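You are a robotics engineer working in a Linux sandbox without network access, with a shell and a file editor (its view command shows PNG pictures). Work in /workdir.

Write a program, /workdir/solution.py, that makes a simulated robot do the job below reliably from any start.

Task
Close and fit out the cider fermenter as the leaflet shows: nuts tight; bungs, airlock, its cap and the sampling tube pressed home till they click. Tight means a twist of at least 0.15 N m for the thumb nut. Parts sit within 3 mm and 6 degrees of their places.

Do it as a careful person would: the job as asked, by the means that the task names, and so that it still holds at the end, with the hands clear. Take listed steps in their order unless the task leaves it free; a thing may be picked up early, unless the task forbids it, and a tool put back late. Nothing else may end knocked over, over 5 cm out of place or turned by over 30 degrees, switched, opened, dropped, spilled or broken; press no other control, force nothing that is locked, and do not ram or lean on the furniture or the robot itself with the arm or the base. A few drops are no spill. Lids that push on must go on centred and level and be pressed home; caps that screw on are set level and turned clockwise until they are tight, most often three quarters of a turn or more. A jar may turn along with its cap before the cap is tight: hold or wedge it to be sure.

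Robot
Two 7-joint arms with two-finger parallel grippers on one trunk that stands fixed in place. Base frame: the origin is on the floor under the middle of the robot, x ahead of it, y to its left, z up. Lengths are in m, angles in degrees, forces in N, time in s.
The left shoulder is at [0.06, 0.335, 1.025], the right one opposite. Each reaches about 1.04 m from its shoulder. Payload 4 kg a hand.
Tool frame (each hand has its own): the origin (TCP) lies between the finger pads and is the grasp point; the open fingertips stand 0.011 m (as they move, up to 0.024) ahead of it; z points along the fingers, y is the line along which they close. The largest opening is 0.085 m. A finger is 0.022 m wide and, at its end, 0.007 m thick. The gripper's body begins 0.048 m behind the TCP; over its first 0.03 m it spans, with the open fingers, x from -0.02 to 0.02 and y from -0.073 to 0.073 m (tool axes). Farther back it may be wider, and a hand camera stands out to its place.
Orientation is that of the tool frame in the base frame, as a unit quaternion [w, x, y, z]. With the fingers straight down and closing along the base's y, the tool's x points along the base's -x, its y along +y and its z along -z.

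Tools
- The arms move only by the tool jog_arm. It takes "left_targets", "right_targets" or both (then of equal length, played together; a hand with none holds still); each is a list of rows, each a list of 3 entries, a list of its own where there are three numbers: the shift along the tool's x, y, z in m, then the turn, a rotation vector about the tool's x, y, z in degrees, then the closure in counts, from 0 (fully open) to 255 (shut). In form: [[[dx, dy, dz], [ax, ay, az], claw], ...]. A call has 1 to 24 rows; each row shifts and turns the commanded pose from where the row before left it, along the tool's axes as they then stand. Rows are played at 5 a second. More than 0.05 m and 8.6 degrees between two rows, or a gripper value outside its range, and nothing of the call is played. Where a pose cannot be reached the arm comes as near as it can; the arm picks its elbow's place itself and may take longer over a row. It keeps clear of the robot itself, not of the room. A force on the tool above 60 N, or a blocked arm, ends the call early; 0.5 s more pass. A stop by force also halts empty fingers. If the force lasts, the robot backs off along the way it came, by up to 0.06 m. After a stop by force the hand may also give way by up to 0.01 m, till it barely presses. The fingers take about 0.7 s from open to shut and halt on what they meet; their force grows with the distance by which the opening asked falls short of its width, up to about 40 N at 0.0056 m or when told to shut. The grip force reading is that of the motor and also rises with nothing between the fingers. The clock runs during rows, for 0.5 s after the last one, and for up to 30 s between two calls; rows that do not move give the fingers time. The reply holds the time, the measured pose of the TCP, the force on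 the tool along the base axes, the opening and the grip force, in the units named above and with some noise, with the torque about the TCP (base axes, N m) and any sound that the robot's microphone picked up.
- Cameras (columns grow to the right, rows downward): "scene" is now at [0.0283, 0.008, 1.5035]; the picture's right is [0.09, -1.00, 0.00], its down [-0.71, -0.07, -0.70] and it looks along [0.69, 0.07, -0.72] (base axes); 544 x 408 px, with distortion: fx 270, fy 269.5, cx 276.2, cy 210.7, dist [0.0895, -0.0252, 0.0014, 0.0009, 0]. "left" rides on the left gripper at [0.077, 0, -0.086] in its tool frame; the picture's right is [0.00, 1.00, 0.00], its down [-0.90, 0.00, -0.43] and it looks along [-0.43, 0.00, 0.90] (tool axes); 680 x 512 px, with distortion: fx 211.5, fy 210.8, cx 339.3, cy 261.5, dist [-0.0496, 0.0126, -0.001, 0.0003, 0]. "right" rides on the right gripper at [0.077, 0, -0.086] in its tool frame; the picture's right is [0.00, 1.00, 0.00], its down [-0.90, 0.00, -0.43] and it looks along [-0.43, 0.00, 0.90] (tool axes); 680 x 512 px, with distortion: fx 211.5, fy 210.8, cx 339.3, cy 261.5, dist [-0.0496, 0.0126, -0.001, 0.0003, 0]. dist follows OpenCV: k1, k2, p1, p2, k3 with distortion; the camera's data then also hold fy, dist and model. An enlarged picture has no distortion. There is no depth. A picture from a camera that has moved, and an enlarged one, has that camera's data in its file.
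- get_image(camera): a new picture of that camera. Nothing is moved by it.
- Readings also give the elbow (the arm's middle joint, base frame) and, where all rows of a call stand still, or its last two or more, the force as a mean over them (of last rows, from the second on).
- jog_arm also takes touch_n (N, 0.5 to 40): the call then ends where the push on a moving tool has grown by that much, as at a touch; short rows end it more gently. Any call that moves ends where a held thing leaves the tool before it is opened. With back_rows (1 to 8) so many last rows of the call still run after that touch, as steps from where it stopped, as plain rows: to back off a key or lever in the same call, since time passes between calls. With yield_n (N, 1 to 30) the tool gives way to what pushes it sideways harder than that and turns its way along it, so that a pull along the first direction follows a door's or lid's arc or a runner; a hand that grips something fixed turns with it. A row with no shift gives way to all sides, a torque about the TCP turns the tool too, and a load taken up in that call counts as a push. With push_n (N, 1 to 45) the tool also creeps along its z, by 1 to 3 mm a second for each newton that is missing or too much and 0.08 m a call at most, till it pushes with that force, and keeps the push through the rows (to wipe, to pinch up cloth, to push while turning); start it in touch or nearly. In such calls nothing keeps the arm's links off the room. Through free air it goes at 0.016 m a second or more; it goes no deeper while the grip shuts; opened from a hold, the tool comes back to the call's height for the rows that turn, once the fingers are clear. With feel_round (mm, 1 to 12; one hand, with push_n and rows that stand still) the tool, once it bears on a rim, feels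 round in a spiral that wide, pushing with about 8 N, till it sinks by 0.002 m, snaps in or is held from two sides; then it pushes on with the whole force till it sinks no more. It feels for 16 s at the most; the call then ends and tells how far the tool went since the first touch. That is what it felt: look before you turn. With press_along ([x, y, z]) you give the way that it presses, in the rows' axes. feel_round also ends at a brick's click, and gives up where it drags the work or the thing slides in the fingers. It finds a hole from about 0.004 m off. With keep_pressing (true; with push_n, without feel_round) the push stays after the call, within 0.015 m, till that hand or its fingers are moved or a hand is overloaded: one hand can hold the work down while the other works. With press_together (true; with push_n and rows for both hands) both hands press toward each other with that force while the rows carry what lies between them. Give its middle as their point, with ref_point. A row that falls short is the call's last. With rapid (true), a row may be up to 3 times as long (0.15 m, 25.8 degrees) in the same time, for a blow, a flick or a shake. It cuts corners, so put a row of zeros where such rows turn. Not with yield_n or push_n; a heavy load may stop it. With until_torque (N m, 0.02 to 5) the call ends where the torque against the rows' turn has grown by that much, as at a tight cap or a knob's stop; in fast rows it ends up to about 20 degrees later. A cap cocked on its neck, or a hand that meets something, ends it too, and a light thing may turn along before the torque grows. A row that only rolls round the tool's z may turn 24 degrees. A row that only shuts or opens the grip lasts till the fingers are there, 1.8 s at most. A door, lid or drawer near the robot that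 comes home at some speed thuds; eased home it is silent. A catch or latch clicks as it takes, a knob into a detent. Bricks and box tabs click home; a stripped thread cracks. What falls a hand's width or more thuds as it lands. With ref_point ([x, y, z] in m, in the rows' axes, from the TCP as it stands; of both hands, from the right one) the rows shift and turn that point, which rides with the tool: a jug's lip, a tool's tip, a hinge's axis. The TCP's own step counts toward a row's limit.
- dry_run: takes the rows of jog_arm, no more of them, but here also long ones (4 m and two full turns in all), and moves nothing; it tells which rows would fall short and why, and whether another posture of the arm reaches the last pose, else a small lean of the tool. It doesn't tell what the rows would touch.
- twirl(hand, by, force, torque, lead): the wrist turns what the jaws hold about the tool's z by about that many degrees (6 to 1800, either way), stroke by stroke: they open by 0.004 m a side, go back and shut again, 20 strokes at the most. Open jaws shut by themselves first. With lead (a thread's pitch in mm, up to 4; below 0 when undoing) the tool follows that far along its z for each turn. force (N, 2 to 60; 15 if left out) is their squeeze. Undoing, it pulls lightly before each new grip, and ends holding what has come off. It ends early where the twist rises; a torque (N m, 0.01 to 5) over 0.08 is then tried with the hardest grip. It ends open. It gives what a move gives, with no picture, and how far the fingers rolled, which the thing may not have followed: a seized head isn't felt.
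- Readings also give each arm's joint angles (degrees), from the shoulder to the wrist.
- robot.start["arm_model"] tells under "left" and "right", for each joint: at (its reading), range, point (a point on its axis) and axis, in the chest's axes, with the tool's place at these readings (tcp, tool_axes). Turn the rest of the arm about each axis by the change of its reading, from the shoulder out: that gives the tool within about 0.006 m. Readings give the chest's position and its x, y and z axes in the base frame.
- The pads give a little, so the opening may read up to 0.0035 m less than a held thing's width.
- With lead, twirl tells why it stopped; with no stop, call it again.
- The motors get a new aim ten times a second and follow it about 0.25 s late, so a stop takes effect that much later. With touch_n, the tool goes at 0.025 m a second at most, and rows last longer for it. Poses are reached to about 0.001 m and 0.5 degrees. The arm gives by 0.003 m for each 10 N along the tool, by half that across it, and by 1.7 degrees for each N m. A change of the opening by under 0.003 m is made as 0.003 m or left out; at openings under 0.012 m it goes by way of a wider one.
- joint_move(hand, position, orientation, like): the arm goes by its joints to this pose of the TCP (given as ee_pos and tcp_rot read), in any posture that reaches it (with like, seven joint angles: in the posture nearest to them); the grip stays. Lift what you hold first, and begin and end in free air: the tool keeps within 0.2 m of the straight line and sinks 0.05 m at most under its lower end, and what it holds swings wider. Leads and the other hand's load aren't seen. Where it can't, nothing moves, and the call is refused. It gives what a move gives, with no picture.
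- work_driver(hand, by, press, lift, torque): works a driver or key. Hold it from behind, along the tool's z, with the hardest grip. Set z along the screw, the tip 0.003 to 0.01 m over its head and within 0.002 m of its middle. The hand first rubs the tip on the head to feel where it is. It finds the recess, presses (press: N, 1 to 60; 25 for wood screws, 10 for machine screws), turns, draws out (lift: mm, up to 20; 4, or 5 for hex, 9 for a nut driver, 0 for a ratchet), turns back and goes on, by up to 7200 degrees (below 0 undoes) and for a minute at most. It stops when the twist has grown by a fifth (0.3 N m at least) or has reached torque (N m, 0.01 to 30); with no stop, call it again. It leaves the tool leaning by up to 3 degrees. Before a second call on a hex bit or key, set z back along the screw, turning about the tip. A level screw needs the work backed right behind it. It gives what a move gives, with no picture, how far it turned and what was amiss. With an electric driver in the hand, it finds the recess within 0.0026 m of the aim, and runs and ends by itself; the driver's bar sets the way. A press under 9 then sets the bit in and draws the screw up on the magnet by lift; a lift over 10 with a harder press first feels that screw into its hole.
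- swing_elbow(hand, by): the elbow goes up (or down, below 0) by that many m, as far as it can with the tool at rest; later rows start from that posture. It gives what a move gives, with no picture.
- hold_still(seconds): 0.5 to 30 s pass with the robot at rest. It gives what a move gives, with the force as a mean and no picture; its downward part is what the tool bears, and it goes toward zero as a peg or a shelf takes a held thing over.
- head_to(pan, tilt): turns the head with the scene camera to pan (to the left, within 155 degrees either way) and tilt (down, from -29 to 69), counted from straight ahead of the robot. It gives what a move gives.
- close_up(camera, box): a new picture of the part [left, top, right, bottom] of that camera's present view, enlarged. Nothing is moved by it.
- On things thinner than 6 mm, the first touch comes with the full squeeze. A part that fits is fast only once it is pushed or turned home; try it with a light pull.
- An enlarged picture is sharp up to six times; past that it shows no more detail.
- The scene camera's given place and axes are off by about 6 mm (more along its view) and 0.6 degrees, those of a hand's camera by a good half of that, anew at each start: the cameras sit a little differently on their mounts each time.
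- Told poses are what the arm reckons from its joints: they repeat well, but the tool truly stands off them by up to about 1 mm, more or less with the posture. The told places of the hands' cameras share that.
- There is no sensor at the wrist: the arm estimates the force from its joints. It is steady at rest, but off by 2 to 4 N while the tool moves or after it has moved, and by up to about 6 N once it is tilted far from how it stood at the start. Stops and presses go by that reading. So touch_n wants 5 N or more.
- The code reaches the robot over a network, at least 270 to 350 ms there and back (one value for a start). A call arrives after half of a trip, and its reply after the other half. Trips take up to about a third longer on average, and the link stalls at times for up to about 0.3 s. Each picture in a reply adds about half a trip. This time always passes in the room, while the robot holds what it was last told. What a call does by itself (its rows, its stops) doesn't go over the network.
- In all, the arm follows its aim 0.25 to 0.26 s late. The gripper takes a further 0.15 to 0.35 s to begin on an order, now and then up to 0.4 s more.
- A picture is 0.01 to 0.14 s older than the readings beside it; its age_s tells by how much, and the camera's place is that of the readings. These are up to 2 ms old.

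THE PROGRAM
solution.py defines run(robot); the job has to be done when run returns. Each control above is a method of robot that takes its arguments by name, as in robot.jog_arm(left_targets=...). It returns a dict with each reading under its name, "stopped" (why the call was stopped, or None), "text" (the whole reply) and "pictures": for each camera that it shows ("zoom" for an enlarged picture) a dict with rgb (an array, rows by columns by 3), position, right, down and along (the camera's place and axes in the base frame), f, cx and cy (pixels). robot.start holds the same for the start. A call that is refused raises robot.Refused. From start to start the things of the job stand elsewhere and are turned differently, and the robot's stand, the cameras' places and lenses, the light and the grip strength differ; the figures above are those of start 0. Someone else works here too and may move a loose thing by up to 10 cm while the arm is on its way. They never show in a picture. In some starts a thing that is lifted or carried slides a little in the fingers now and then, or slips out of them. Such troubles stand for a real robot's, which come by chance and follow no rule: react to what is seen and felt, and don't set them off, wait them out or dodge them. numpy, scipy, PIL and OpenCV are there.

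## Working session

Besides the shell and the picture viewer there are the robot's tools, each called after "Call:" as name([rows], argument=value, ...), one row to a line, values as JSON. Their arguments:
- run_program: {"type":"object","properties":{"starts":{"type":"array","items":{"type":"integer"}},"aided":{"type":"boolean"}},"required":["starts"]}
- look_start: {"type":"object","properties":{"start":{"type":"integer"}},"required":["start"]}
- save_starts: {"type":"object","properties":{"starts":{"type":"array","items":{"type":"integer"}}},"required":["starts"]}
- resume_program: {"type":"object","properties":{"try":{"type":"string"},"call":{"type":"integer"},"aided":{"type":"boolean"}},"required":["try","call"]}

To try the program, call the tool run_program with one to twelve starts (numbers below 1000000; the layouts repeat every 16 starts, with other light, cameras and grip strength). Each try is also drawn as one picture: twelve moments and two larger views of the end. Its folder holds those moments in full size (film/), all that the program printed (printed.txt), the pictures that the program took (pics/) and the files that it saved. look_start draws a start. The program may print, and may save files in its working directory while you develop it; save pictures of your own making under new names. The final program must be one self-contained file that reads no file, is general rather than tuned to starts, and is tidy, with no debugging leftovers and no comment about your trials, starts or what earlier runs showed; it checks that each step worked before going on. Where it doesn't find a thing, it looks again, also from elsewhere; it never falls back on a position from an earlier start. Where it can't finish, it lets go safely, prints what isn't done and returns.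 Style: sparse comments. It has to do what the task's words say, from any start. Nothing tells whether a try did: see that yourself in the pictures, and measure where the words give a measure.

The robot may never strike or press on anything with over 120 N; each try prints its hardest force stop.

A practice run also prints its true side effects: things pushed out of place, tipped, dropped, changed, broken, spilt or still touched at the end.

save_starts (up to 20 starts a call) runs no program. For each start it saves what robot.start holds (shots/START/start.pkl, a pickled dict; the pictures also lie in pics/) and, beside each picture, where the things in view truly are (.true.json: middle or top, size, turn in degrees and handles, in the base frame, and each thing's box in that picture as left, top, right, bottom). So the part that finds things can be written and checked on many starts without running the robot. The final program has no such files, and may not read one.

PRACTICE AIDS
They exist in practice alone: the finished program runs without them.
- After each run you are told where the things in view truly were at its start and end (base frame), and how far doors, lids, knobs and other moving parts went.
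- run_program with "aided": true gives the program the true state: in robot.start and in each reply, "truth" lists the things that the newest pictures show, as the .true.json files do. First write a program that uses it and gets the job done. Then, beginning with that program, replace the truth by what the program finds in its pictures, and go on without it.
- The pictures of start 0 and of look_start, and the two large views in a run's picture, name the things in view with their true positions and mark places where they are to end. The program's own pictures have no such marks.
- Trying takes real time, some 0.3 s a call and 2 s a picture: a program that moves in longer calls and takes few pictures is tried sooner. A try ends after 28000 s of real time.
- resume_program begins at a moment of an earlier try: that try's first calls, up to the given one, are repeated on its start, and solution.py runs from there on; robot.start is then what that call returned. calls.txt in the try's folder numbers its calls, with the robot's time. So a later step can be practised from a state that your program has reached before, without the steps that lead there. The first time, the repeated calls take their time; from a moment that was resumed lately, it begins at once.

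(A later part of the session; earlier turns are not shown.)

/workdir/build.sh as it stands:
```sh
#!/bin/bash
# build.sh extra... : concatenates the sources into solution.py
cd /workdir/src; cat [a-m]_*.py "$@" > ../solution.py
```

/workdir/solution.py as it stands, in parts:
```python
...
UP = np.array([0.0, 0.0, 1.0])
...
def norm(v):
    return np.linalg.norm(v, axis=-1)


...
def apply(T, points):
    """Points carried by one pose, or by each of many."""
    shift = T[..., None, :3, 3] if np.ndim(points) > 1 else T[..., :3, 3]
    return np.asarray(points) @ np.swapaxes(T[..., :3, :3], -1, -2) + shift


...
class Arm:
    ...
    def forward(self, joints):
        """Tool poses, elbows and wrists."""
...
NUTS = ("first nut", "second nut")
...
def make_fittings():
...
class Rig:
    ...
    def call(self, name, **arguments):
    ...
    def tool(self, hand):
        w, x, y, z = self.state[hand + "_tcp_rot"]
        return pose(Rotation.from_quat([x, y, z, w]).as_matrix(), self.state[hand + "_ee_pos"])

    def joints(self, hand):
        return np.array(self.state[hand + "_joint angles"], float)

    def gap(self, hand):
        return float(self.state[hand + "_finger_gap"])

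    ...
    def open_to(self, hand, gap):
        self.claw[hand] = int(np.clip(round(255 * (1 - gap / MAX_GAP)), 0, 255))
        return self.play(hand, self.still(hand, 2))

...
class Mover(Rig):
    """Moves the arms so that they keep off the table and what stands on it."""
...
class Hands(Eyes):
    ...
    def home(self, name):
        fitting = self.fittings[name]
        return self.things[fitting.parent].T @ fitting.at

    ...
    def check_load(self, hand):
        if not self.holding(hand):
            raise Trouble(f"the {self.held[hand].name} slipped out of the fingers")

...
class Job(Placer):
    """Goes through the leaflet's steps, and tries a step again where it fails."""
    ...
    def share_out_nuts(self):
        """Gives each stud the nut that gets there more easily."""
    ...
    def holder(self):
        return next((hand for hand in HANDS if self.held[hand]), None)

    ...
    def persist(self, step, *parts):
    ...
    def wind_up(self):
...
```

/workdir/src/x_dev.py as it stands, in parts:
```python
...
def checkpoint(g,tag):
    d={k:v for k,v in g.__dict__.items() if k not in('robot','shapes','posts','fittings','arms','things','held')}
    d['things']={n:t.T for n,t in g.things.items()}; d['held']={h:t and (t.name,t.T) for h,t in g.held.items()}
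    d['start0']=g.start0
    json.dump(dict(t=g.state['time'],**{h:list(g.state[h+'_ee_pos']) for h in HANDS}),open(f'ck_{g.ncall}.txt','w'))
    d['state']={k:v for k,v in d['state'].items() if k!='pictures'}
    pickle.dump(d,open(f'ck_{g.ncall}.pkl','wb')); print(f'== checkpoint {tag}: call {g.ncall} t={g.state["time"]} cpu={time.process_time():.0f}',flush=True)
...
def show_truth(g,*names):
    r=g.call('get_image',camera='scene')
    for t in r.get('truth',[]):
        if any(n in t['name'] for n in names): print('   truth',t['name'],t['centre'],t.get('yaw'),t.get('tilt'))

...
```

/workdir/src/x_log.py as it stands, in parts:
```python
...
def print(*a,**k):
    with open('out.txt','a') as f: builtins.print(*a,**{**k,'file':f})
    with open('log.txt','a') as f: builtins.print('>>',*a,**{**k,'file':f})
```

```bash
cd /workdir && cat src/k_place.py src/l_job.py
```

```text
# ---------------------------------------------------------------- putting things in their places

NUT_TORQUE = 0.25


class Placer(Hands):
    """Lines a held part up with its place, under both hands' cameras, and puts it in."""

    def register(self, views, *without):
        """Lines the views up with the jar and what is on it."""
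        names = [n for n in ("jar", *self.fitted) if n not in without]
        first = self.things["jar"].T
        group = Group([(self.shapes[n], inv(first) @ self.things[n].T) for n in names])
        self.screen(views, *names)
        for view in views:
            view.screens += [(load.shape, view.hands[HANDS.index(hand)][1] @ load.T) for hand, load in self.held.items() if load]
        fit = Fit(group, first, views, doubt((0.001, 0.001, 0.0002), 0.03, 0.5), slack=3, count=400)
        if fit.share < 0.45:
            loose, starts = doubt((0.02, 0.02, 0.0002), 0.03, 5), [first @ pose(rot(UP, a)) for a in (0, -5, 5)]
            fits = [Fit(group, T, views, loose, (5, 3, 2, 1.2, 0.7, 0.5), 3, search=0.015, count=400) for T in starts]
            fit = max([fit] + [f for f in fits if f.share > fit.share + 0.1], key=lambda f: f.share)
        if fit.share < 0.3:
            raise JarLost("the jar could not be made out")
        fit.shifts = [T[:3, 3] - view.eye for T, view in zip(fit.poses, views)]
        for name in ("jar", *self.fitted):
            self.things[name].T = fit.T @ inv(first) @ self.things[name].T
        return fit.keep()

    def find_studs(self, views):
        """The lid has some play on the jar, so the studs are looked at on their own."""
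        jar, lid = self.things["jar"], self.things["lid"]
        for view in views:
            view.screens = view.screens + [(lid.shape, lid.T)]
        ties = doubt((0.0004, 0.0004, 0.0001), 0.01, 0.4)
        fit = Fit(self.shapes["studs"], jar.T, views, ties, (1.2, 0.8, 0.5), 0.05, count=500)
        if fit.share > 0.35:
            jar.T = fit.T

    def aim(self, hand, height):
        """The tool pose that puts the load so high above its place."""
        load = self.held[hand]
        now, goal = self.aims[hand] @ load.T, shifted(self.home(load.name), UP * height)
        if load.shape.round:
            goal[:3, :3] = align(now[:3, 2], goal[:3, 2]) @ now[:3, :3]
        return goal @ inv(load.T)

    def offset(self, name):
        """How far a part is beside its place and above it, and how much it is tilted or turned."""
        hand = next((h for h in HANDS if self.held[h] and self.held[h].name == name), None)
        off = inv(self.home(name)) @ (self.tool(hand) @ self.held[hand].T if hand else self.things[name].T)
        shape = self.shapes[name]
        shift = apply(off, shape.middle) - shape.middle
        return norm(shift[:2]), shift[2], angle(off[:3, 2], UP) if shape.round else np.degrees(norm(rotvec(off[:3, :3])))

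    def height(self, hand):
        return self.offset(self.held[hand].name)[1]

    def is_in(self, name):
        """Whether a part is in its place as far as it goes without pressing or screwing."""
        fitting, (aside, above, tilt) = self.fittings[name], self.offset(name)
        depth = fitting.rest + 0.35 * (fitting.entry - fitting.rest) if fitting.rest else fitting.drop + 0.002
        return above < depth and aside < 0.002 + 0.05 * fitting.entry and tilt < 6

    def way_home(self, hand):
        """Cost, tool pose and posture that put the load in its place as it is held."""
        load = self.held[hand]
        grips = Grips(inv(load.T)[None], np.array([self.widths[hand]]), np.zeros(1), np.zeros(1, int))
        return self.at_home(hand, load.name, grips).best(0, 0.5)

    def bring(self, hand):
        """Carries the load to just above its place."""
        load = self.held[hand]
        cost, tool, joints = self.way_home(hand)
        if cost == np.inf:
            raise Trouble(f"the {load.name} cannot be put in as it is held")
        over = shifted(tool, UP * (self.fittings[load.name].entry + 0.012))
        starts = np.array([shifted(backed(over, b), UP * h) for b, h in ((0, 0.03), (0.02, 0.02), (0.03, 0.04), (0.05, 0.06))])
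        self.claims[hand] = list(self.arms[hand].solve(np.array([tool, over, backed(tool, 0.05)]), joints)[0])
        self.make_way(OTHER[hand])
        self.stand_off(hand, starts, joints)
        self.check_load(hand)
        self.settle(hand, over)

    def make_way(self, hand):
        if self.room_for(hand)(self.joints(hand)[None])[0] < self.MARGIN:
            claims, self.claims[OTHER[hand]] = self.claims[OTHER[hand]], []
            self.park(hand)
            self.claims[OTHER[hand]] = claims

    def sights(self, name, height):
        """The middle and the size of what has to be seen of a part at that height above its place."""
        shape, home = self.shapes[name], self.home(name)
        points = np.vstack([apply(shifted(home, UP * height), shape.skin(0.004)), apply(home, UP * self.fittings[name].entry)])
        middle = (points.min(0) + points.max(0)) / 2
        return middle, max(norm(points - middle).max() + 0.015, 0.04)

    def measure(self, hand, views, known=True, older=()):
        """Finds the load and its place in the same views; returns how far its foot was off and how unsure that still is."""
        self.check_load(hand)
        load, before, place = self.held[hand], self.held[hand].T, self.register(views)
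        if load.name in NUTS:
            self.find_studs(views)
        fit = self.gauge(hand, [*views, *older], 0 if known else place.shifts[0], known)
        lever = np.hstack([np.eye(3), np.cross(fit.T[:3, :3] @ -load.shape.middle, np.eye(3))])[:2]
        unsure = np.sqrt(np.linalg.eigvalsh(lever @ fit.spread @ lever.T).max())
        change = inv(before) @ load.T
        self.note(load.name, place, fit, change, views, unsure)  # DBG
        return norm(change[:2, 3]) + 0.02 * norm(rotvec(change[:3, :3])), unsure

    def line_up(self, hand, used):
        """Looks at the load and its place, from other sides than those used before, till the one hangs right above the other."""
        load, watcher = self.held[hand], OTHER[hand]
        entry = self.fittings[load.name].entry
        target, spread = self.sights(load.name, entry + 0.01)
        near, older, move = max(0.17, 2.1 * spread), [], True
        self.open_to(watcher, MAX_GAP)
        for turn in range(5):
            views = self.pictures([hand], target, spread)
            if move:
                thing, unlike = Thing(load.name, load.shape, self.tool(hand) @ load.T), older or views + used
                distances = [near, near + 0.05, near + 0.11]
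                views.append(self.watch(watcher, thing, (45, 58, 70, 80), distances, spread, unlike, target))
            else:
                views.append(self.picture(watcher, target, spread))
            change, unsure = self.measure(hand, views, not move, older)
            self.settle(hand, self.aim(hand, entry + 0.005))
            move = turn == 1 and (unsure > 0.0004 or entry > 0.05 or bool(used))
            if move:
                older = views[-1:]
            elif turn and change < 0.0007:
                break
        return older + views[-1:]

    def glance(self, hand):
        with suppress(Trouble):
            self.measure(hand, self.pictures((hand, OTHER[hand]), *self.sights(self.held[hand].name, self.height(hand))))
        self.check_load(hand)

    def lower(self, hand, feel):
        """Lowers the load till it is in its place; where it bears on an edge it may give way to the side, or feel round."""
        fitting = self.fittings[self.held[hand].name]
        for _ in range(3):
            before = self.height(hand)
            self.slide(hand, self.aim(hand, fitting.drop or -0.002), step=0.0015, touch_n=6)
            self.check_load(hand)
            if self.height(hand) < fitting.drop + fitting.rest + 0.001:
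                return
            if self.height(hand) > before - 0.001:
                break
        self.bear_down(hand, 8, **{"feel_round": 4} if feel else {"yield_n": 1})
        self.bear_down(hand, 1.5, yield_n=2)

    def enter(self, hand):
        """Puts the load into its place as far as it goes without force."""
        name, used = self.held[hand].name, []
        for attempt in range(3):
            used = self.line_up(hand, used)
            self.lower(hand, attempt > 0)
            self.glance(hand)
            print("   entered", name, np.round(np.array(self.offset(name)) * (1000, 1000, 1), 1))  # DBG
            if self.is_in(name):
                return
            self.draw_out(hand)
        raise Trouble(f"the {name} does not go in")

    def draw_out(self, hand):
        rise = self.fittings[self.held[hand].name].entry + 0.012 - self.height(hand)
        self.slide(hand, shifted(self.aims[hand], UP * max(rise, 0)), step=0.005)

    def bear_down(self, hand, push, rows=10, **options):
        along = self.tool(hand)[:3, :3].T @ -UP
        return self.play(hand, self.still(hand, rows), push_n=push, press_along=along.tolist(), **options)

    def press(self, hand, room):
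        """Pushes straight down, harder and harder, till something clicks or the tool has gone that far."""
        start = self.tool(hand)[2, 3]
        for push in (10, 15, 20, 25, 30, 35, 40, 45, 45):
            reply = self.bear_down(hand, push, yield_n=2)
            print("   press", push, self.state[hand + "_wrist_force"], round((start - self.tool(hand)[2, 3]) * 1000, 1), round(room * 1000, 1), tail(reply))  # DBG
            if self.clicked or reply["stopped"] or start - self.tool(hand)[2, 3] > room:
                break
        self.bear_down(hand, 1.5, 14, yield_n=2)

    def thumb(self, name):
        """Presses a part home with the fingertips."""
        thing, (level, gap) = self.things[name], self.fittings[name].pressed
        tilts = np.array([0, 5, -5, 10, -10, 15, -15, 20, -20, 27, -27, 35, -35.0])
        R = np.array([tool_axes(0.0, tilt) for tilt in tilts])
        edges = np.column_stack([-min(gap, 0.011) * np.sign(R[:, 2, 0].round(3)), 0 * tilts, 0 * tilts + fingertip(gap)])
        G = pose(R, UP * (level + 0.005) - np.einsum("kij,kj->ki", R, edges))
        grips = Grips(G, np.full(len(G), gap - 2 * PLAY), (tilts / 15) ** 2, np.arange(len(G)))
        options = [(cost, hand, site[1], site[2]) for hand in HANDS
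                   for cost, _, (site,) in ranked(grips, [Site(self, hand, grips, thing, UP * 0.02, self.floor, (name,))])]
        if not options:
            raise Trouble(f"the {name} cannot be reached to press it")
        _, hand, tool, joints = min(options, key=lambda o: o[0])
        self.close_in(hand, thing, inv(thing.T) @ tool, gap - 2 * PLAY, joints)
        self.slide(hand, shifted(self.aims[hand], UP * -0.01), step=0.0015, touch_n=6)
        self.press(hand, self.offset(name)[1] + 0.006)
        self.slide(hand, shifted(self.aims[hand], UP * 0.012), step=0.01)
        self.draw_back(hand, 0.04)

    def upright_grips(self, name):
        """Hand, pose and posture to hold a nut on its stud as upright as the arms reach."""
        place, found = self.things[name].T[:3, 3] + UP * (0.005 + fingertip(0.027)), []
        for hand in HANDS:
            arm = self.arms[hand]
            for lean in range(9):
                R = tool_axes(azimuth(place - arm.shoulder), float(lean)) @ rot(UP, np.arange(-90, 91, 30.0))
                joints, cost = arm.solve(pose(R, place))
                if arm.slack(backed(pose(R[0], place), 0.03)) > 0.004:
                    found.append((cost.min() + lean / 2, hand, pose(R[cost.argmin()], place), joints[cost.argmin()]))
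        if min((f[0] for f in found), default=np.inf) == np.inf:
            raise Trouble(f"the {name} is out of reach")
        return min(found, key=lambda f: f[0])[1:]

    def screw(self, hand, name):
        """Turns a nut that sits on its stud till it is tight."""
        if hand is None or angle(self.tool(hand)[:3, 2], -UP) > 6:
            if hand:
                self.release(hand)
            hand, tool, joints = self.upright_grips(name)
            self.seize(hand, self.things[name], inv(self.things[name].T) @ tool, 0.027, joints)
        self.release(hand, 0)
        self.claims[hand] = [self.joints(hand) * (1, 1, 1, 1, 1, 1, 0) + (0, 0, 0, 0, 0, 0, q) for q in range(-150, 151, 60)]
        self.make_way(OTHER[hand])
        rolled = 0
        top = self.tool(hand)[2, 3] - self.offset(name)[1]  # DBG
        while rolled < 3600:
            reply = self.call("twirl", hand=hand, by=1800, force=20, torque=NUT_TORQUE, lead=1.0)
            self.aims[hand] = self.tool(hand)
            print("   twirl", tail(reply), round((self.tool(hand)[2, 3] - top) * 1000, 1), round(angle(self.tool(hand)[:3, 2], -UP), 1))  # DBG
            rolled += max(abs(reply.get("fingers rolled", 600)), 400)
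            if "stopped" in reply["text"]:
                break
        self.claims[hand] = []
        self.let_go(hand, 0.035)
        return "rose to the torque" in reply["text"]

    def inspect(self, name, views):
        """Looks how a part sits in its place; tells whether it was seen there."""
        shape = self.shapes[name]
        self.register(views, name)
        self.screen(views, name)
        home = self.home(name)

        def fitted(T, shift, tilt):
            ties = doubt(shift, tilt, 0.1 if shape.round else tilt / 3)
            return Fit(shape, T, views, ties, (2, 1.2, 0.7, 0.5, 0.4), slack=0.3, count=250)

        starts = [shifted(home, UP * z) for z in (0, 0.003, 0.007)] + [t.T for t in self.things.values() if t.name == name]
        fits = [fitted(T, 0.003, 3) for T in starts]
        if max(f.share for f in fits) < 0.55:
            fits += [fitted(home_in(shape, shifted(home, UP * z), views, 0.008), 0.005, 10) for z in (0.003, 0.012, 0.02)]
        fit = max(fits, key=lambda f: f.share - 0.05 * (f in fits[len(starts):]))
        colour = np.sum([np.hstack(agreement(view, shape, fit.T[None], 0.002, True)[1:]) for view in views], 0)
        self.things[name] = Thing(name, shape, fit.T)
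        print("   inspect", name, [v.n for v in views], np.round(fit.shares, 2), np.round(colour, 2), np.round(np.array(self.offset(name)) * (1000, 1000, 1), 1))  # DBG
        self.note(name, None, fit, np.eye(4), views, 0)  # DBG
        return fit.share > (0.35 if colour[0] > 0.3 * colour[1] else 0.6)

    def fits(self, name, leeway):
        return bool(np.all(np.abs(self.offset(name)) < np.array([0.002, 0.002, 4]) * leeway))

    def is_home(self, name):
        """Checks a part's seat from where the hands are and, if that leaves doubt, from two sides."""
        shape, home = self.shapes[name], self.home(name)
        target = apply(home, UP * (shape.height + self.fittings[name].entry) / 2)
        spread = max(min(shape.radius, 0.1) + 0.02, 0.04)
        thing, near = Thing(name, shape, home), max(0.17, 2.1 * spread)
        for careful in (False, True):
            views = [] if careful else self.pictures(HANDS, target, spread)
            while len(views) < 1 + careful:
                views.append(self.watch(self.free_hand(target), thing, (45, 57, 68), [near, near + 0.06], spread, views, target))
            try:
                seen = self.inspect(name, views)
            except JarLost:
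                if careful:
                    raise
                continue
            if seen and self.fits(name, 1.25 if careful else 1):
                return True
        if not seen:
            self.things.pop(name, None)
            self.find(name, target)
        return False


# ---------------------------------------------------------------- the job

MISHAPS = (Trouble, ArithmeticError, LookupError, ValueError, cv2.error)


class Job(Placer):
    """Goes through the leaflet's steps, and tries a step again where it fails."""

    ATTEMPTS = 9

    def __init__(self, robot):
        super().__init__(robot)
        self.doubts = []

    def survey(self):
        for hand in HANDS:
            self.park(hand)
        self.find_jar()
        self.calibrate()
        self.survey_table()
        for name in self.BOARDS:
            if name not in self.things:
                self.find(name)

    def share_out_nuts(self):
        """Gives each stud the nut that gets there more easily."""
        if all(name in self.things for name in NUTS):
            costs = []
            for _ in range(2):
                costs.append(sum(min(self.choose(name)[0], 20) for name in NUTS))
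                self.swap_nuts()
            if costs[1] < costs[0]:
                self.swap_nuts()

    def swap_nuts(self):
        first, second = (self.things[name] for name in NUTS)
        first.T, second.T = second.T, first.T

    def holder(self):
        return next((hand for hand in HANDS if self.held[hand]), None)

    def install(self, name):
        fitting, hand = self.fittings[name], self.holder()
        if not ((hand or name in self.things) and self.is_in(name) and (hand or fitting.rest or self.fits(name, 1.25))):
            hand = hand or self.fetch(name)
            if self.way_home(hand)[0] == np.inf:
                hand = self.pass_over(hand)
            print(name, hand, self.gap(hand), "lean", round(angle(self.tool(hand)[:3, 2], -UP)), self.state["time"])  # DBG
            self.bring(hand)
            self.clicked = False
            self.enter(hand)
        if name in NUTS:
            if not self.screw(hand, name):
                self.is_home(name)
                raise Trouble(f"the {name} did not get tight")
        elif hand:
            if fitting.pressed and not self.clicked:
                self.press(hand, self.height(hand) + 0.004)
            self.release(hand)
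        if fitting.pressed and not self.clicked:
            self.is_home(name)
            if self.is_in(name):
                self.thumb(name)
        if not self.is_home(name):
            raise Trouble(f"the {name} does not sit in its place")
        if fitting.pressed and not self.clicked:
            if self.strictness > 0.85:
                raise Trouble(f"the {name} has not clicked")
            self.doubts.append(f"the {name} sits in its place, but no click was heard")
        off = inv(self.home(name)) @ self.things[name].T
        play = pose(rot(UP, azimuth(off[:3, 0])), off[:3, 3] * (1, 1, 0)) if name == "lid" else np.eye(4)
        self.things[name].T = self.home(name) @ play
        self.fitted.append(name)
        print(f"The {name} is {'tight' if name in NUTS else 'clicked home' if fitting.pressed and self.clicked else 'in place'}.")
        self.clicked, self.tried = False, []

    def recover(self, name, afresh):
        """Gets the hands clear after a step went wrong, and finds out what became of their load."""
        for hand in HANDS:
            self.aims[hand], self.claims[hand] = self.tool(hand), []
        self.call("hold_still", seconds=1.0)
        lost = {}
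        for hand in HANDS:
            load = self.held[hand]
            if load and (not self.holding(hand) or self.held[OTHER[hand]] and self.holding(OTHER[hand])):
                lost[load.name] = apply(self.tool(hand) @ load.T, load.shape.middle)
                self.let_go(hand, 0.04)
        hand = self.holder()
        if hand and not (self.held[hand].name == name and self.is_in(name)):
            if self.held[hand].name == name and self.offset(name)[0] < 0.02:
                self.draw_out(hand)
            if afresh or self.held[hand].name != name:
                self.put_down(hand)
        if not hand and not lost and name in self.things and self.offset(name)[0] < 0.01:
            self.is_home(name)
        for part, place in lost.items() if not hand else ():
            if part == name and norm((place - self.home(name)[:3, 3])[:2]) < 0.03:
                self.things[name] = Thing(name, self.shapes[name], self.home(name))
                self.is_home(name)
            else:
                self.find(part, place)

    def persist(self, step, *parts):
        last = None
        for attempt in range(self.ATTEMPTS):
            self.strictness = max(1 - 0.1 * attempt, 0.5)
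            try:
                if attempt:
                    with suppress(Trouble):
                        self.recover(*parts or [None], attempt % 2 == 0 and not isinstance(last, JarLost))
                if isinstance(last, JarLost) and not (self.holder() and self.is_in(self.held[self.holder()].name)):
                    with suppress(Trouble):
                        self.follow_jar()
                return step(*parts)
            except MISHAPS as trouble:
                print(f"Trouble: {trouble}.")
                self.oops(trouble)  # DBG
                last = trouble
        raise Trouble("it failed too often")

    def review(self):
        """Looks the finished work over, and mends what a later step has disturbed."""
        top, views = apply(self.things["lid"].T, UP * 0.04), []
        for hand in HANDS:
            with suppress(Trouble):
                views.append(self.watch(hand, self.things["lid"], (45, 57), [0.24, 0.3], 0.11, views, top))
        for name in (*NUTS, *[c + " bung" for c in PORTS], "airlock cap", "thermometer", "sampling tube"):
            home = False
            with suppress(Trouble):
                home = views and self.inspect(name, views) and self.fits(name, 1.25) or self.is_home(name)
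            if home:
                self.things[name].T = self.home(name)
            else:
                self.fitted.remove(name)
                self.persist(self.install, name)

    def wind_up(self):
        for _ in range(4):
            with suppress(*MISHAPS):
                if self.holder():
                    self.recover(None, True)
            for hand in HANDS:
                with suppress(*MISHAPS):
                    self.park(hand)

    def work(self):
        try:
            self.persist(self.survey)
            for name in self.fittings:
                if name == NUTS[0]:
                    self.share_out_nuts()
                self.persist(self.install, name)
            self.review()
        except MISHAPS as trouble:
            print(f"Giving up: {trouble}.")
        self.wind_up()
        left = [name for name in self.fittings if name not in self.fitted]
        print("Not done: " + ", ".join(left) + "." if left else "The fermenter is closed and fitted out.", *self.doubts, sep="\n")


def run(robot):
    Job(robot).work()
```

```bash
cd /workdir && cat src/x_log.py src/x_dev.py src/x_t9.py src/x_t4.py; cat lg; cat off.py; sed -n 78,90p runs/028_start50/calls.txt | cut -c1-200
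```

```text
import json, os, time
np.set_printoptions(precision=4, suppress=True, linewidth=200)
_call=Rig.call
def _logged(self,name,**kw):
    n=self.__dict__['ncall']=self.__dict__.get('ncall',0)+1
    try: r=_call(self,name,**kw)
    except Refusal as e:
        self.ncall-=1
        open('log.txt','a').write(f'REFUSED {name} {e} '+(f"{kw['hand']} from {self.joints(kw['hand']).round().tolist()} to {np.round(kw['like']).tolist()} other {self.joints(OTHER[kw['hand']]).round().tolist()}" if 'like' in kw else '')+'\n'); raise
    with open('log.txt','a') as f:
        h=kw.get('hand') or ('left' if 'left_targets' in kw else 'right' if 'right_targets' in kw else None)
        o={k:(np.round(v,3).tolist() if not isinstance(v,(str,bool)) else v) for k,v in kw.items() if not k.endswith('_targets') and k not in('hand','orientation')}
        s=f'#{n} {name} {h or ""} {o}'
        if h and 'time' in r:
            s+=f" rows={len(kw.get(h+'_targets',[]))} t={r['time']} p={r[h+'_ee_pos']} q={np.round(r[h+'_joint angles']).astype(int).tolist()} F={r[h+'_wrist_force']} M={r[h+'_wrist_torque']} gap={r[h+'_finger_gap']} gf={r[h+'_grip_force']}"
            s+=' | '+' ; '.join(l for l in r['text'].split('\n') if not l.startswith(('left_','right_','time','chest','head pan','left joints','right joints','truth')))
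        f.write(s+'\n')
    if 'truth' in r: self.truth=r['truth']
    return r
Rig.call=_logged
def save_view(name,v):
    cv2.imwrite(name+'.png',v.rgb[:,:,::-1])
    json.dump(dict(position=v.eye.tolist(),right=v.T[:3,0].tolist(),down=v.T[:3,1].tolist(),along=v.T[:3,2].tolist(),f=v.f,cx=v.centre[0],cy=v.centre[1],camera=v.camera,
       hands=[[float(2*(s.centres[0,1]-s.halves[0,1])),T.tolist()] for s,T in v.hands],white=None if v.white is None else list(map(float,v.white))),open(name+'.json','w'))

_pic=Rig.picture
def _saved(self,*a,**k):
    v=_pic(self,*a,**k)
    if v is not None:
        json.dump(dict(position=v.eye.tolist(),right=v.T[:3,0].tolist(),down=v.T[:3,1].tolist(),along=v.T[:3,2].tolist(),f=v.f,cx=v.centre[0],cy=v.centre[1],camera=v.camera,
          hands=[[float(2*(s.centres[0,1]-s.halves[0,1])),T.tolist()] for s,T in v.hands],white=None if v.white is None else list(map(float,v.white))),open(f'p{self.ncall:04d}.json','w'))
        cv2.imwrite(f'p{self.ncall:04d}.png',v.rgb[:,:,::-1],[cv2.IMWRITE_PNG_COMPRESSION,1]); v.n=self.ncall
    return v
Rig.picture=_saved
_try=Eyes.try_pose
def _tried(self,name,T,views,*a,**k):
    f=_try(self,name,T,views,*a,**k)
    if f and getattr(self,'table_done',True) and len(views)<6: open('log.txt','a').write(f'   try {name} {[v.n for v in views]} at {apply(f.T,f.shape.middle).round(4)} tilt {angle(f.T[:3,2],UP):.0f} share {f.share:.2f} col {f.colour:.2f} merit {f.merit:.2f}\n')
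    return f
Eyes.try_pose=_tried

import builtins
def print(*a,**k):
    with open('out.txt','a') as f: builtins.print(*a,**{**k,'file':f})
    with open('log.txt','a') as f: builtins.print('>>',*a,**{**k,'file':f})
import pickle
def _note(self,tag,place,fit,off,views,unsure):
    if place: print(f"  p{[v.n for v in views]} place {np.round(place.shares,2)} sh {np.round(norm(np.array(place.shifts))*1000,1).tolist()} part {np.round(fit.shares,2)} off {np.round(off[:3,3]*1000,1)} {np.round(np.degrees(rotvec(off[:3,:3])),1)} u{unsure*1000:.2f}")
    names=['jar',*self.fitted]; jar=self.things['jar'].T
    for v in views:
        n=f"p{v.n:04d}"
        im=v.rgb[:,:,::-1].copy()
        keep=v.screens; v.screens=keep+[(fit.shape,fit.T)]
        v.screens=v.hands+[(fit.shape,fit.T)]
        for u in outline(v,place.shape,place.T,400)[1] if place else (): cv2.circle(im,(int(u[0]*16),int(u[1]*16)),12,(255,255,0),-1,cv2.LINE_AA,4)
        v.screens=keep
        for u in outline(v,fit.shape,fit.T,250)[1]: cv2.circle(im,(int(u[0]*16),int(u[1]*16)),12,(255,0,255),-1,cv2.LINE_AA,4)
        cv2.imwrite(n+'_o.jpg',im)
Job.note=_note
def _oops(self,e):
    import traceback
    print('      at',' < '.join(f'{f.name}:{f.lineno}' for f in traceback.extract_tb(e.__traceback__)[:0:-1]),type(e).__name__,'call',self.ncall); self.troubles=getattr(self,'troubles',0)+1
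    checkpoint(self,'trouble')
Job.oops=_oops
def _wrap(cls,n,show):
    f=getattr(cls,n)
    def w(self,*a,**k):
        r=f(self,*a,**k); print('  ',n,a[0] if a else '',show(self,a,r),'#',self.ncall); return r
    setattr(cls,n,w)
_plan=lambda s,a,r: f"c{r[0]:.1f} {r[1]} tilt {angle(r[2][:3,2],-UP):.0f} w{r[3]*1000:.0f} {'HO'*r[5]}" if len(r)>1 else 'none'
_wrap(Hands,'choose',_plan); _wrap(Hands,'choose_any',_plan); _wrap(Hands,'put_down',lambda s,a,r:''); _wrap(Hands,'pass_over',lambda s,a,r:s.gap(r))
_wrap(Hands,'seize',lambda s,a,r:(a[1].name,s.gap(a[0]))); _wrap(Eyes,'find',lambda s,a,r:s.things[a[0]].middle); _wrap(Placer,'thumb',lambda s,a,r:s.clicked)
def _err(s,n):
    tn={'lid':'fermenter lid','first nut':'thumb nut','second nut':'thumb nut','bell':'airlock bell'}.get(n,n)
    c=[t for t in getattr(s,'truth',[]) if t['name']==tn]
    if not c or n not in s.things: return 'no truth'
    t=min(c,key=lambda t:norm(s.things[n].middle-t['centre'])); return f"err {((s.things[n].middle-t['centre'])*1000).round(1)} tilt {angle(s.things[n].T[:3,2],UP):.0f}/{t['tilt']}"
_wrap(Eyes,'locate',lambda s,a,r:f"{s.things[a[0]].middle.round(3)} m{r.merit:.2f} {_err(s,a[0])}")
_wrap(Placer,'is_home',lambda s,a,r:f"{r} {_err(s,a[0])}")
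def checkpoint(g,tag):
    d={k:v for k,v in g.__dict__.items() if k not in('robot','shapes','posts','fittings','arms','things','held')}
    d['things']={n:t.T for n,t in g.things.items()}; d['held']={h:t and (t.name,t.T) for h,t in g.held.items()}
    d['start0']=g.start0
    json.dump(dict(t=g.state['time'],**{h:list(g.state[h+'_ee_pos']) for h in HANDS}),open(f'ck_{g.ncall}.txt','w'))
    d['state']={k:v for k,v in d['state'].items() if k!='pictures'}
    pickle.dump(d,open(f'ck_{g.ncall}.pkl','wb')); print(f'== checkpoint {tag}: call {g.ncall} t={g.state["time"]} cpu={time.process_time():.0f}',flush=True)
def restore(robot):
    if robot.start['time']==0:
        g=Job(robot); g.start0=robot.start; return g,False
    import glob
    best,least=None,1e9
    for f in sorted(glob.glob('/workdir/runs/*/ck_*.pkl'),key=os.path.getmtime,reverse=True):
        m=f[:-3]+'txt'
        k=json.load(open(m)) if os.path.exists(m) else None
        if k and all(norm(np.array(k[h])-robot.start[h+'_ee_pos'])<0.006 for h in HANDS) and abs(k['t']-robot.start['time'])<8:
            e=sum(norm(np.array(k[h])-robot.start[h+'_ee_pos']) for h in HANDS)*1000+abs(k['t']-robot.start['time'])
            if e<least: best,least=f,e
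    builtins.print(best,least,robot.start['time'],[robot.start[h+'_ee_pos'] for h in HANDS])
    d=pickle.load(open(best,'rb')); now=robot.start
    class R: start=d['start0']
    g=Job(R); g.robot=robot; th,he=d.pop('things'),d.pop('held'); g.__dict__.update(d); g.state=now
    g.doubts=d.get('doubts',[])
    if 'aims' not in d: g.aims={h:g.tool(h) for h in HANDS}
    g.things={n:Thing(n,g.shapes[n],T) for n,T in th.items()}; g.held={h:t and Thing(t[0],g.shapes[t[0]],t[1]) for h,t in he.items()}
    print('resumed',best,now['time'],d['state']['time'])
    return g,True
def show_truth(g,*names):
    r=g.call('get_image',camera='scene')
    for t in r.get('truth',[]):
        if any(n in t['name'] for n in names): print('   truth',t['name'],t['centre'],t.get('yaw'),t.get('tilt'))

def tail(r): return ' ; '.join(l for l in r['text'].split('\n') if not l.startswith(('left_','right_','time','chest','head pan','left joints','right joints','truth')))
def run(robot):
    g,res=restore(robot)
    try: main(g,res)
    except Exception:
        checkpoint(g,'crash'); import traceback; builtins.print(''.join(traceback.format_exc().splitlines(True)[3:]).replace('  File "solution.py", ','').translate({94:None,126:None}))
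def drop_over(g,hand,flip):
    load=g.held[hand]; arm=g.arms[hand]; n=4000
    R=rot(UP,g.dice.uniform(0,360,n))@rot([0,1,0],g.dice.uniform(*flip,n))@rot(UP,g.dice.uniform(0,360,n))
    c=g.things['lid board'].T[:3,3]
    T=pose(R,g.dice.uniform([c[0]+0.0,c[1]-0.13,0.87],[c[0]+0.05,c[1]-0.07,0.93],(n,3))); tools=T@inv(load.T)
    q,cost=arm.solve(tools); cost+=20*(T[:,2,3]-0.87); ks=np.argsort(cost)[:300]; ks=ks[np.isfinite(cost[ks])]; ks=ks[g.room_for(hand,True)(q[ks])>0.02]
    g.travel(hand,tools[ks[0]],q[ks[0]]); p=apply(g.tool(hand)@load.T,load.shape.middle)
    g.open_to(hand,0.08); g.held[hand]=None; g.draw_back(hand,0.1); return p
def main(g,res):
    hand=g.fetch('lid'); p=drop_over(g,hand,(115,130)); show_truth(g,'lid')
    g.find('lid',p); g.locate('lid'); checkpoint(g,'flipped')
    builtins.print(g.things['lid'].T)
def main(g,res):
    g.doubts=[]
    try:
        if not res or 'lid board' not in g.things: g.persist(g.survey); checkpoint(g,'survey')
        for name in g.fittings:
            if name in g.fitted: continue
            if name==NUTS[0] and not g.holder(): g.share_out_nuts()
            g.persist(g.install,name)
            checkpoint(g,name)
            if name==UNTIL: return
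        g.review()
    except Trouble as e: print('GIVING UP',e)
    g.wind_up()
    builtins.print('fitted',len(g.fitted),'troubles',getattr(g,'troubles',0),g.doubts,'t',g.state['time'],'cpu',round(time.process_time()))
UNTIL=None
#!/bin/bash
# lg RUN a b : condensed log lines of calls a..b
awk -v a=$2 -v b=$3 '/^#/{n=substr($1,2)+0} n>=a && n<=b' /workdir/runs/$1/log.txt | grep -v "^   try\|^>>  *p\[" | sed -E "s/'like': \[[^]]*\]//; s/ M=\[[^]]*\]//; s/'position': /to /; s/'box'.*//; s/ gf=[0-9.]*//; s/; the commanded pose is now the measured one//; s/jog_arm/jog/; s/joint_move/jm/" | cut -c1-${4:-230}
import glob,json,pickle,sys,time
for f in sorted(glob.glob('/workdir/src/[a-m]_*.py')): exec(compile(open(f).read(),f,'exec'))
exec(open('/workdir/dev.py').read())
np.set_printoptions(precision=4,suppress=True,linewidth=200)
RUNS={s%16:f'runs/00{7 if s<40 else 8}_start{s}/' for s in range(32,48)}; RUNS[16]='runs/008_start53/'
NM={'cider fermenter':'jar','fermenter lid':'lid','airlock bell':'bell'}
def ldview(f,white=None):
    p=loadpic(f); c=p['camera']
    return View(c,p,np.eye(4),[(Gripper(g,h!=c),np.array(T)) for h,(g,T) in zip(HANDS,p['hands'])],p.get('white') if white is None else white)
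class Mock:
    class Refused(Exception): pass
    def __init__(s,n): s.start=pickle.load(open(f'/workdir/shots/{n%16}/start.pkl','rb'))
def truth(s): return json.load(open(f'/workdir/sv/s{5 if s==16 else s}_truth.json'))
def survey(s):
    d=RUNS[s]; st=pickle.load(open(d+'state.pkl','rb'))
    g=Hands(Mock(5 if s==16 else s)); g.things['jar']=Thing('jar',g.shapes['jar'],st['jar2']); g.table=st['jar2'][2,3]
    V=[ldview(d+f'v{k:02d}') for k in range(st['first'],st['n'])]
    for v in V:
        v.T=v.T@inv(st['mounts'][v.camera])@st['mounts2'][v.camera]; v.white=st['whites2'][v.camera]
    return g,V
def against(s,name,T,shape):
    tn={v:k for k,v in NM.items()}.get(name,name); tn='thumb nut' if name in NUTS else tn
    c=[t for t in truth(s) if t['name']==tn]
    if not c: return 'no truth'
    mid=apply(T,shape.middle); t=min(c,key=lambda t:norm(mid-t['centre']))
    e=(mid-t['centre'])*1000; tilt=angle(T[:3,2],UP)
    bad=norm(e)>4 or abs(tilt-t['tilt'])>10
    return f"err {e.round(1)} tilt {tilt:.0f}/{t['tilt']}"+('' if shape.round else f" yaw {azimuth(T[:3,0]):.0f}/{t['yaw']}")+('  <<<<<<<<' if bad else '')
def known(s,g):
    for n,T in pickle.load(open(f'/tmp/th{s}.pkl','rb')).items(): g.things[n]=Thing(n,g.shapes[n],T)

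def load_ck(f):
    d=pickle.load(open(f,'rb'))
    class R:
        start=d['start0']
        class Refused(Exception): pass
    g=Job(R); th,he=d.pop('things'),d.pop('held'); g.__dict__.update(d)
    g.things={n:Thing(n,g.shapes[n],T) for n,T in th.items()}; g.held={h:t and Thing(t[0],g.shapes[t[0]],t[1]) for h,t in he.items()}
    if not isinstance(g.clutter,dict):
        C=g.clutter; tall=set(map(tuple,C[C[:,2]>g.table+0.06,:2].round(4))); k=np.array([tuple(p) in tall for p in C[:,:2].round(4)],bool)
        g.clutter={'cloth':C[~k],'sheet':C[k]}
    return g
def views_of(R,a,b):
    out=[]
    for f in sorted(glob.glob(R+'p????.png')):
        n=int(f[-8:-4])
        if a<=n<=b: v=ldview(f); v.n=n; out.append(v)
    return out
def cks(R): return sorted(int(f.split('_')[-1][:-4]) for f in glob.glob(R+'ck_*.pkl'))
def topmap(V,z,x0,x1,y0,y1,cell=0.0008):
    X,Y=np.meshgrid(np.arange(x1,x0,-cell),np.arange(y1,y0,-cell),indexing='ij'); out=[]
    for v in V:
        uv=v.project(np.stack([X,Y,0*X+z],-1)).astype(np.float32); m=cv2.remap(v.rgb[:,:,::-1],uv[...,0],uv[...,1],cv2.INTER_LINEAR)
        cv2.putText(m,str(getattr(v,'n','')),(3,14),0,0.5,(0,255,255),1); out.append(m)
    return out
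def verbose():
    f0=Eyes.try_pose
    def t(self,name,T,views,*a,**k):
        f=f0(self,name,T,views,*a,**k)
        if f: print(f'   try {name} from {apply(T,f.shape.middle).round(3)} ax {T[:3,2].round(2)} -> {apply(f.T,f.shape.middle).round(4)} ax {f.T[:3,2].round(2)} shares {np.round(f.shares,2)} col {f.colour:.2f} merit {f.merit:.2f}')
        return f
    Eyes.try_pose=t
import re as _re
def call_state(R,n):
    for l in open(R+'log.txt'):
        if l.startswith(f'#{n} '): return l.split()[2],np.array(eval(_re.search(r' p=(\[.*?\])',l)[1])),np.array(eval(_re.search(r' q=(\[.*?\])',l)[1]),float),float(_re.search(r'gap=([0-9.]+)',l)[1])
def tool_at(R,n,pic):
    h,p,q,gap=call_state(R,n); d=json.load(open(R+f'p{pic:04d}.json')); T=np.array(d['hands'][HANDS.index(h)][1]); T[:3,3]=p; return T,gap
def nearest(g,T,gap,extra={}):
    H=Gripper(gap); res=[]
    for name,P in {**{n:apply(t.T,t.shape.skin(0.002)) for n,t in g.things.items()},**extra}.items():
        X=apply(inv(T),P); d=norm(np.maximum(np.abs(X[:,None]-H.centres)-H.halves,0)); i,b=np.unravel_index(d.argmin(),d.shape)
        res.append((d.min(),name,b,X[i],P[i]))
    for d,name,b,X,P in sorted(res,key=lambda r:r[0])[:3]: print(f'    {name} {d*1000:.1f} mm box {b} tool {np.round(X*1000)} at {P.round(3)}')
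    C=apply(T,H.corners.reshape(-1,3)); low=C[:,2]-g.floor(C,0); print('    floor',round(low.min()*1000,1),'box',low.argmin()//8,'tilt',round(angle(T[:3,2],-UP)),'y.z',T[2,1].round(2))

def surveys():
    """(tag, layout, job with the jar only, views) for all saved surveys"""
    for R in sorted(glob.glob('runs/0[2-9][5-9]_start*/')+glob.glob('runs/0[3-9][0-4]_start*/')):
        c=cks(R)
        if not c or c[0]>70: continue
        g=load_ck(R+f'ck_{c[0]}.pkl')
        if 'lid board' not in g.things: continue
        g.things={'jar':g.things['jar']}; g.clutter={'cloth':np.zeros((0,3))}
        yield R[5:-1],int(R.split('start')[1][:-1])%16,g,views_of(R,0,c[0])[-16:]
    for s in range(17):
        g,V=survey(s)
        for k,v in enumerate(V): v.n=k
        yield f'sv{s}',s,g,V
78 190.9 s close_up
79 191.4 s close_up
80 193.7 s jog_arm
81 195.3 s jog_arm
82 195.6 s close_up
83 196.1 s close_up
84 198.7 s joint_move
85 201.8 s joint_move
86 202.1 s close_up
87 205.7 s joint_move
88 206.0 s close_up
89 209.3 s joint_move
90 209.6 s close_up
```

```bash
cd /workdir && for s in 210 214 215 221 220; do d=$(ls -d runs/03[12]_start$s); echo == $d; cat $d/printed.txt | cut -c1-200; done
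```

```text
== runs/031_start210
The seal ring is in place.
The lid is in place.
The first nut is tight.
The second nut is tight.
The red bung is clicked home.
The blue bung is clicked home.
The yellow bung is clicked home.
Trouble: no clear way for the right arm.
The airlock body is clicked home.
The bell is in place.
Trouble: the right arm was stopped on its way: stopped (right hand): the held thing left the tool; the commanded pose is now the measured one.
The airlock cap is clicked home.
The thermometer is in place.
The sampling tube is clicked home.
The fermenter is closed and fitted out.
== runs/031_start214
The seal ring is in place.
The lid is in place.
The first nut is tight.
The second nut is tight.
The red bung is clicked home.
The blue bung is clicked home.
The yellow bung is clicked home.
The airlock body is clicked home.
The bell is in place.
The airlock cap is clicked home.
The thermometer is in place.
Trouble: the sampling tube slipped out of the fingers.
The sampling tube is clicked home.
The fermenter is closed and fitted out.
== runs/031_start215
The seal ring is in place.
The lid is in place.
The first nut is tight.
The second nut is tight.
The red bung is clicked home.
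The blue bung is clicked home.
The yellow bung is clicked home.
Trouble: the airlock body slipped out of the fingers.
The airlock body is clicked home.
The bell is in place.
The airlock cap is clicked home.
The thermometer is in place.
The sampling tube is clicked home.
The fermenter is closed and fitted out.
== runs/032_start221
Trouble: the seal ring slipped out of the fingers.
The seal ring is in place.
The lid is in place.
The first nut is tight.
The second nut is tight.
The red bung is clicked home.
The blue bung is clicked home.
The yellow bung is clicked home.
Trouble: the right hand has no room to start from.
The airlock body is clicked home.
The bell is in place.
The airlock cap is clicked home.
Trouble: the left hand has no room to start from.
The thermometer is in place.
The sampling tube is clicked home.
The fermenter is closed and fitted out.
== runs/032_start220
The seal ring is in place.
Trouble: the left arm was stopped on its way: stopped (left hand): the held thing left the tool; the commanded pose is now the measured one.
Trouble: the lid was not found.
Trouble: the lid was not found.
Trouble: the lid was not found.
Trouble: the lid was not found.
Trouble: the lid was not found.
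Trouble: the lid was not found.
Trouble: the lid was not found.
Trouble: the lid was not found.
Giving up: it failed too often.
Not done: lid, first nut, second nut, red bung, blue bung, yellow bung, airlock body, bell, airlock cap, thermometer, sampling tube.
```

```bash
cd /workdir && cat > src/x_t10.py <<'EOF'
START=int(os.getcwd().split('start')[-1].split('/')[0].split('_')[0])
LUCK=np.random.default_rng(START)
DROP=set(make_fittings())-({'lid'} if START%2 else set())
_stride=Mover.stride
def _dropping(self,hand,T,goal):
    load=self.held[hand]
    if load and load.name in DROP:
        start=self.joints(hand); arm=self.arms[hand]
        length=norm(T[:3,3]-self.tool(hand)[:3,3]); at=LUCK.uniform(0,0.3)
        if at<length or self.claims[hand] and norm((T[:3,3]-self.home(load.name)[:3,3])[:2])<0.1:
            q=start+(goal-start)*min(at/length,LUCK.uniform(0.7,1))
            _stride(self,hand,arm.forward(q)[0],q); DROP.remove(load.name)
            print('DROP',load.name,'from',apply(self.tool(hand)@load.T,load.shape.middle).round(3),'#',self.ncall)
            self.open_to(hand,self.gap(hand)+0.012); self.open_to(hand,0); self.call('hold_still',seconds=1.5)
            show_truth(self,{'first nut':'nut','second nut':'nut'}.get(load.name,load.name))
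            self.check_load(hand)
    return _stride(self,hand,T,goal)
Mover.stride=_dropping
Job.ATTEMPTS=5
def main(g,res):
    g.doubts=[]; failed=[]
    if not res or 'lid board' not in g.things: g.persist(g.survey); checkpoint(g,'survey')
    for name in g.fittings:
        if name in g.fitted: continue
        if g.fittings[name].parent not in ('jar',*g.fitted) or 'lid' in failed: failed.append(name); continue
        if name==NUTS[0] and not g.holder(): g.share_out_nuts()
        try: g.persist(g.install,name)
        except Trouble as e:
            print('GIVING UP',name,e); failed.append(name); g.wind_up()
        checkpoint(g,name)
    g.wind_up()
    builtins.print('failed',failed,'troubles',getattr(g,'troubles',0),g.doubts,'t',g.state['time'],'cpu',round(time.process_time()))
EOF
./build.sh x_log.py x_dev.py x_t10.py && python3 -c "import ast;ast.parse(open('solution.py').read())" && nproc && df -h /workdir | tail -1
```

```text
2
/dev/vda        252G   12G   70G  15% /
```

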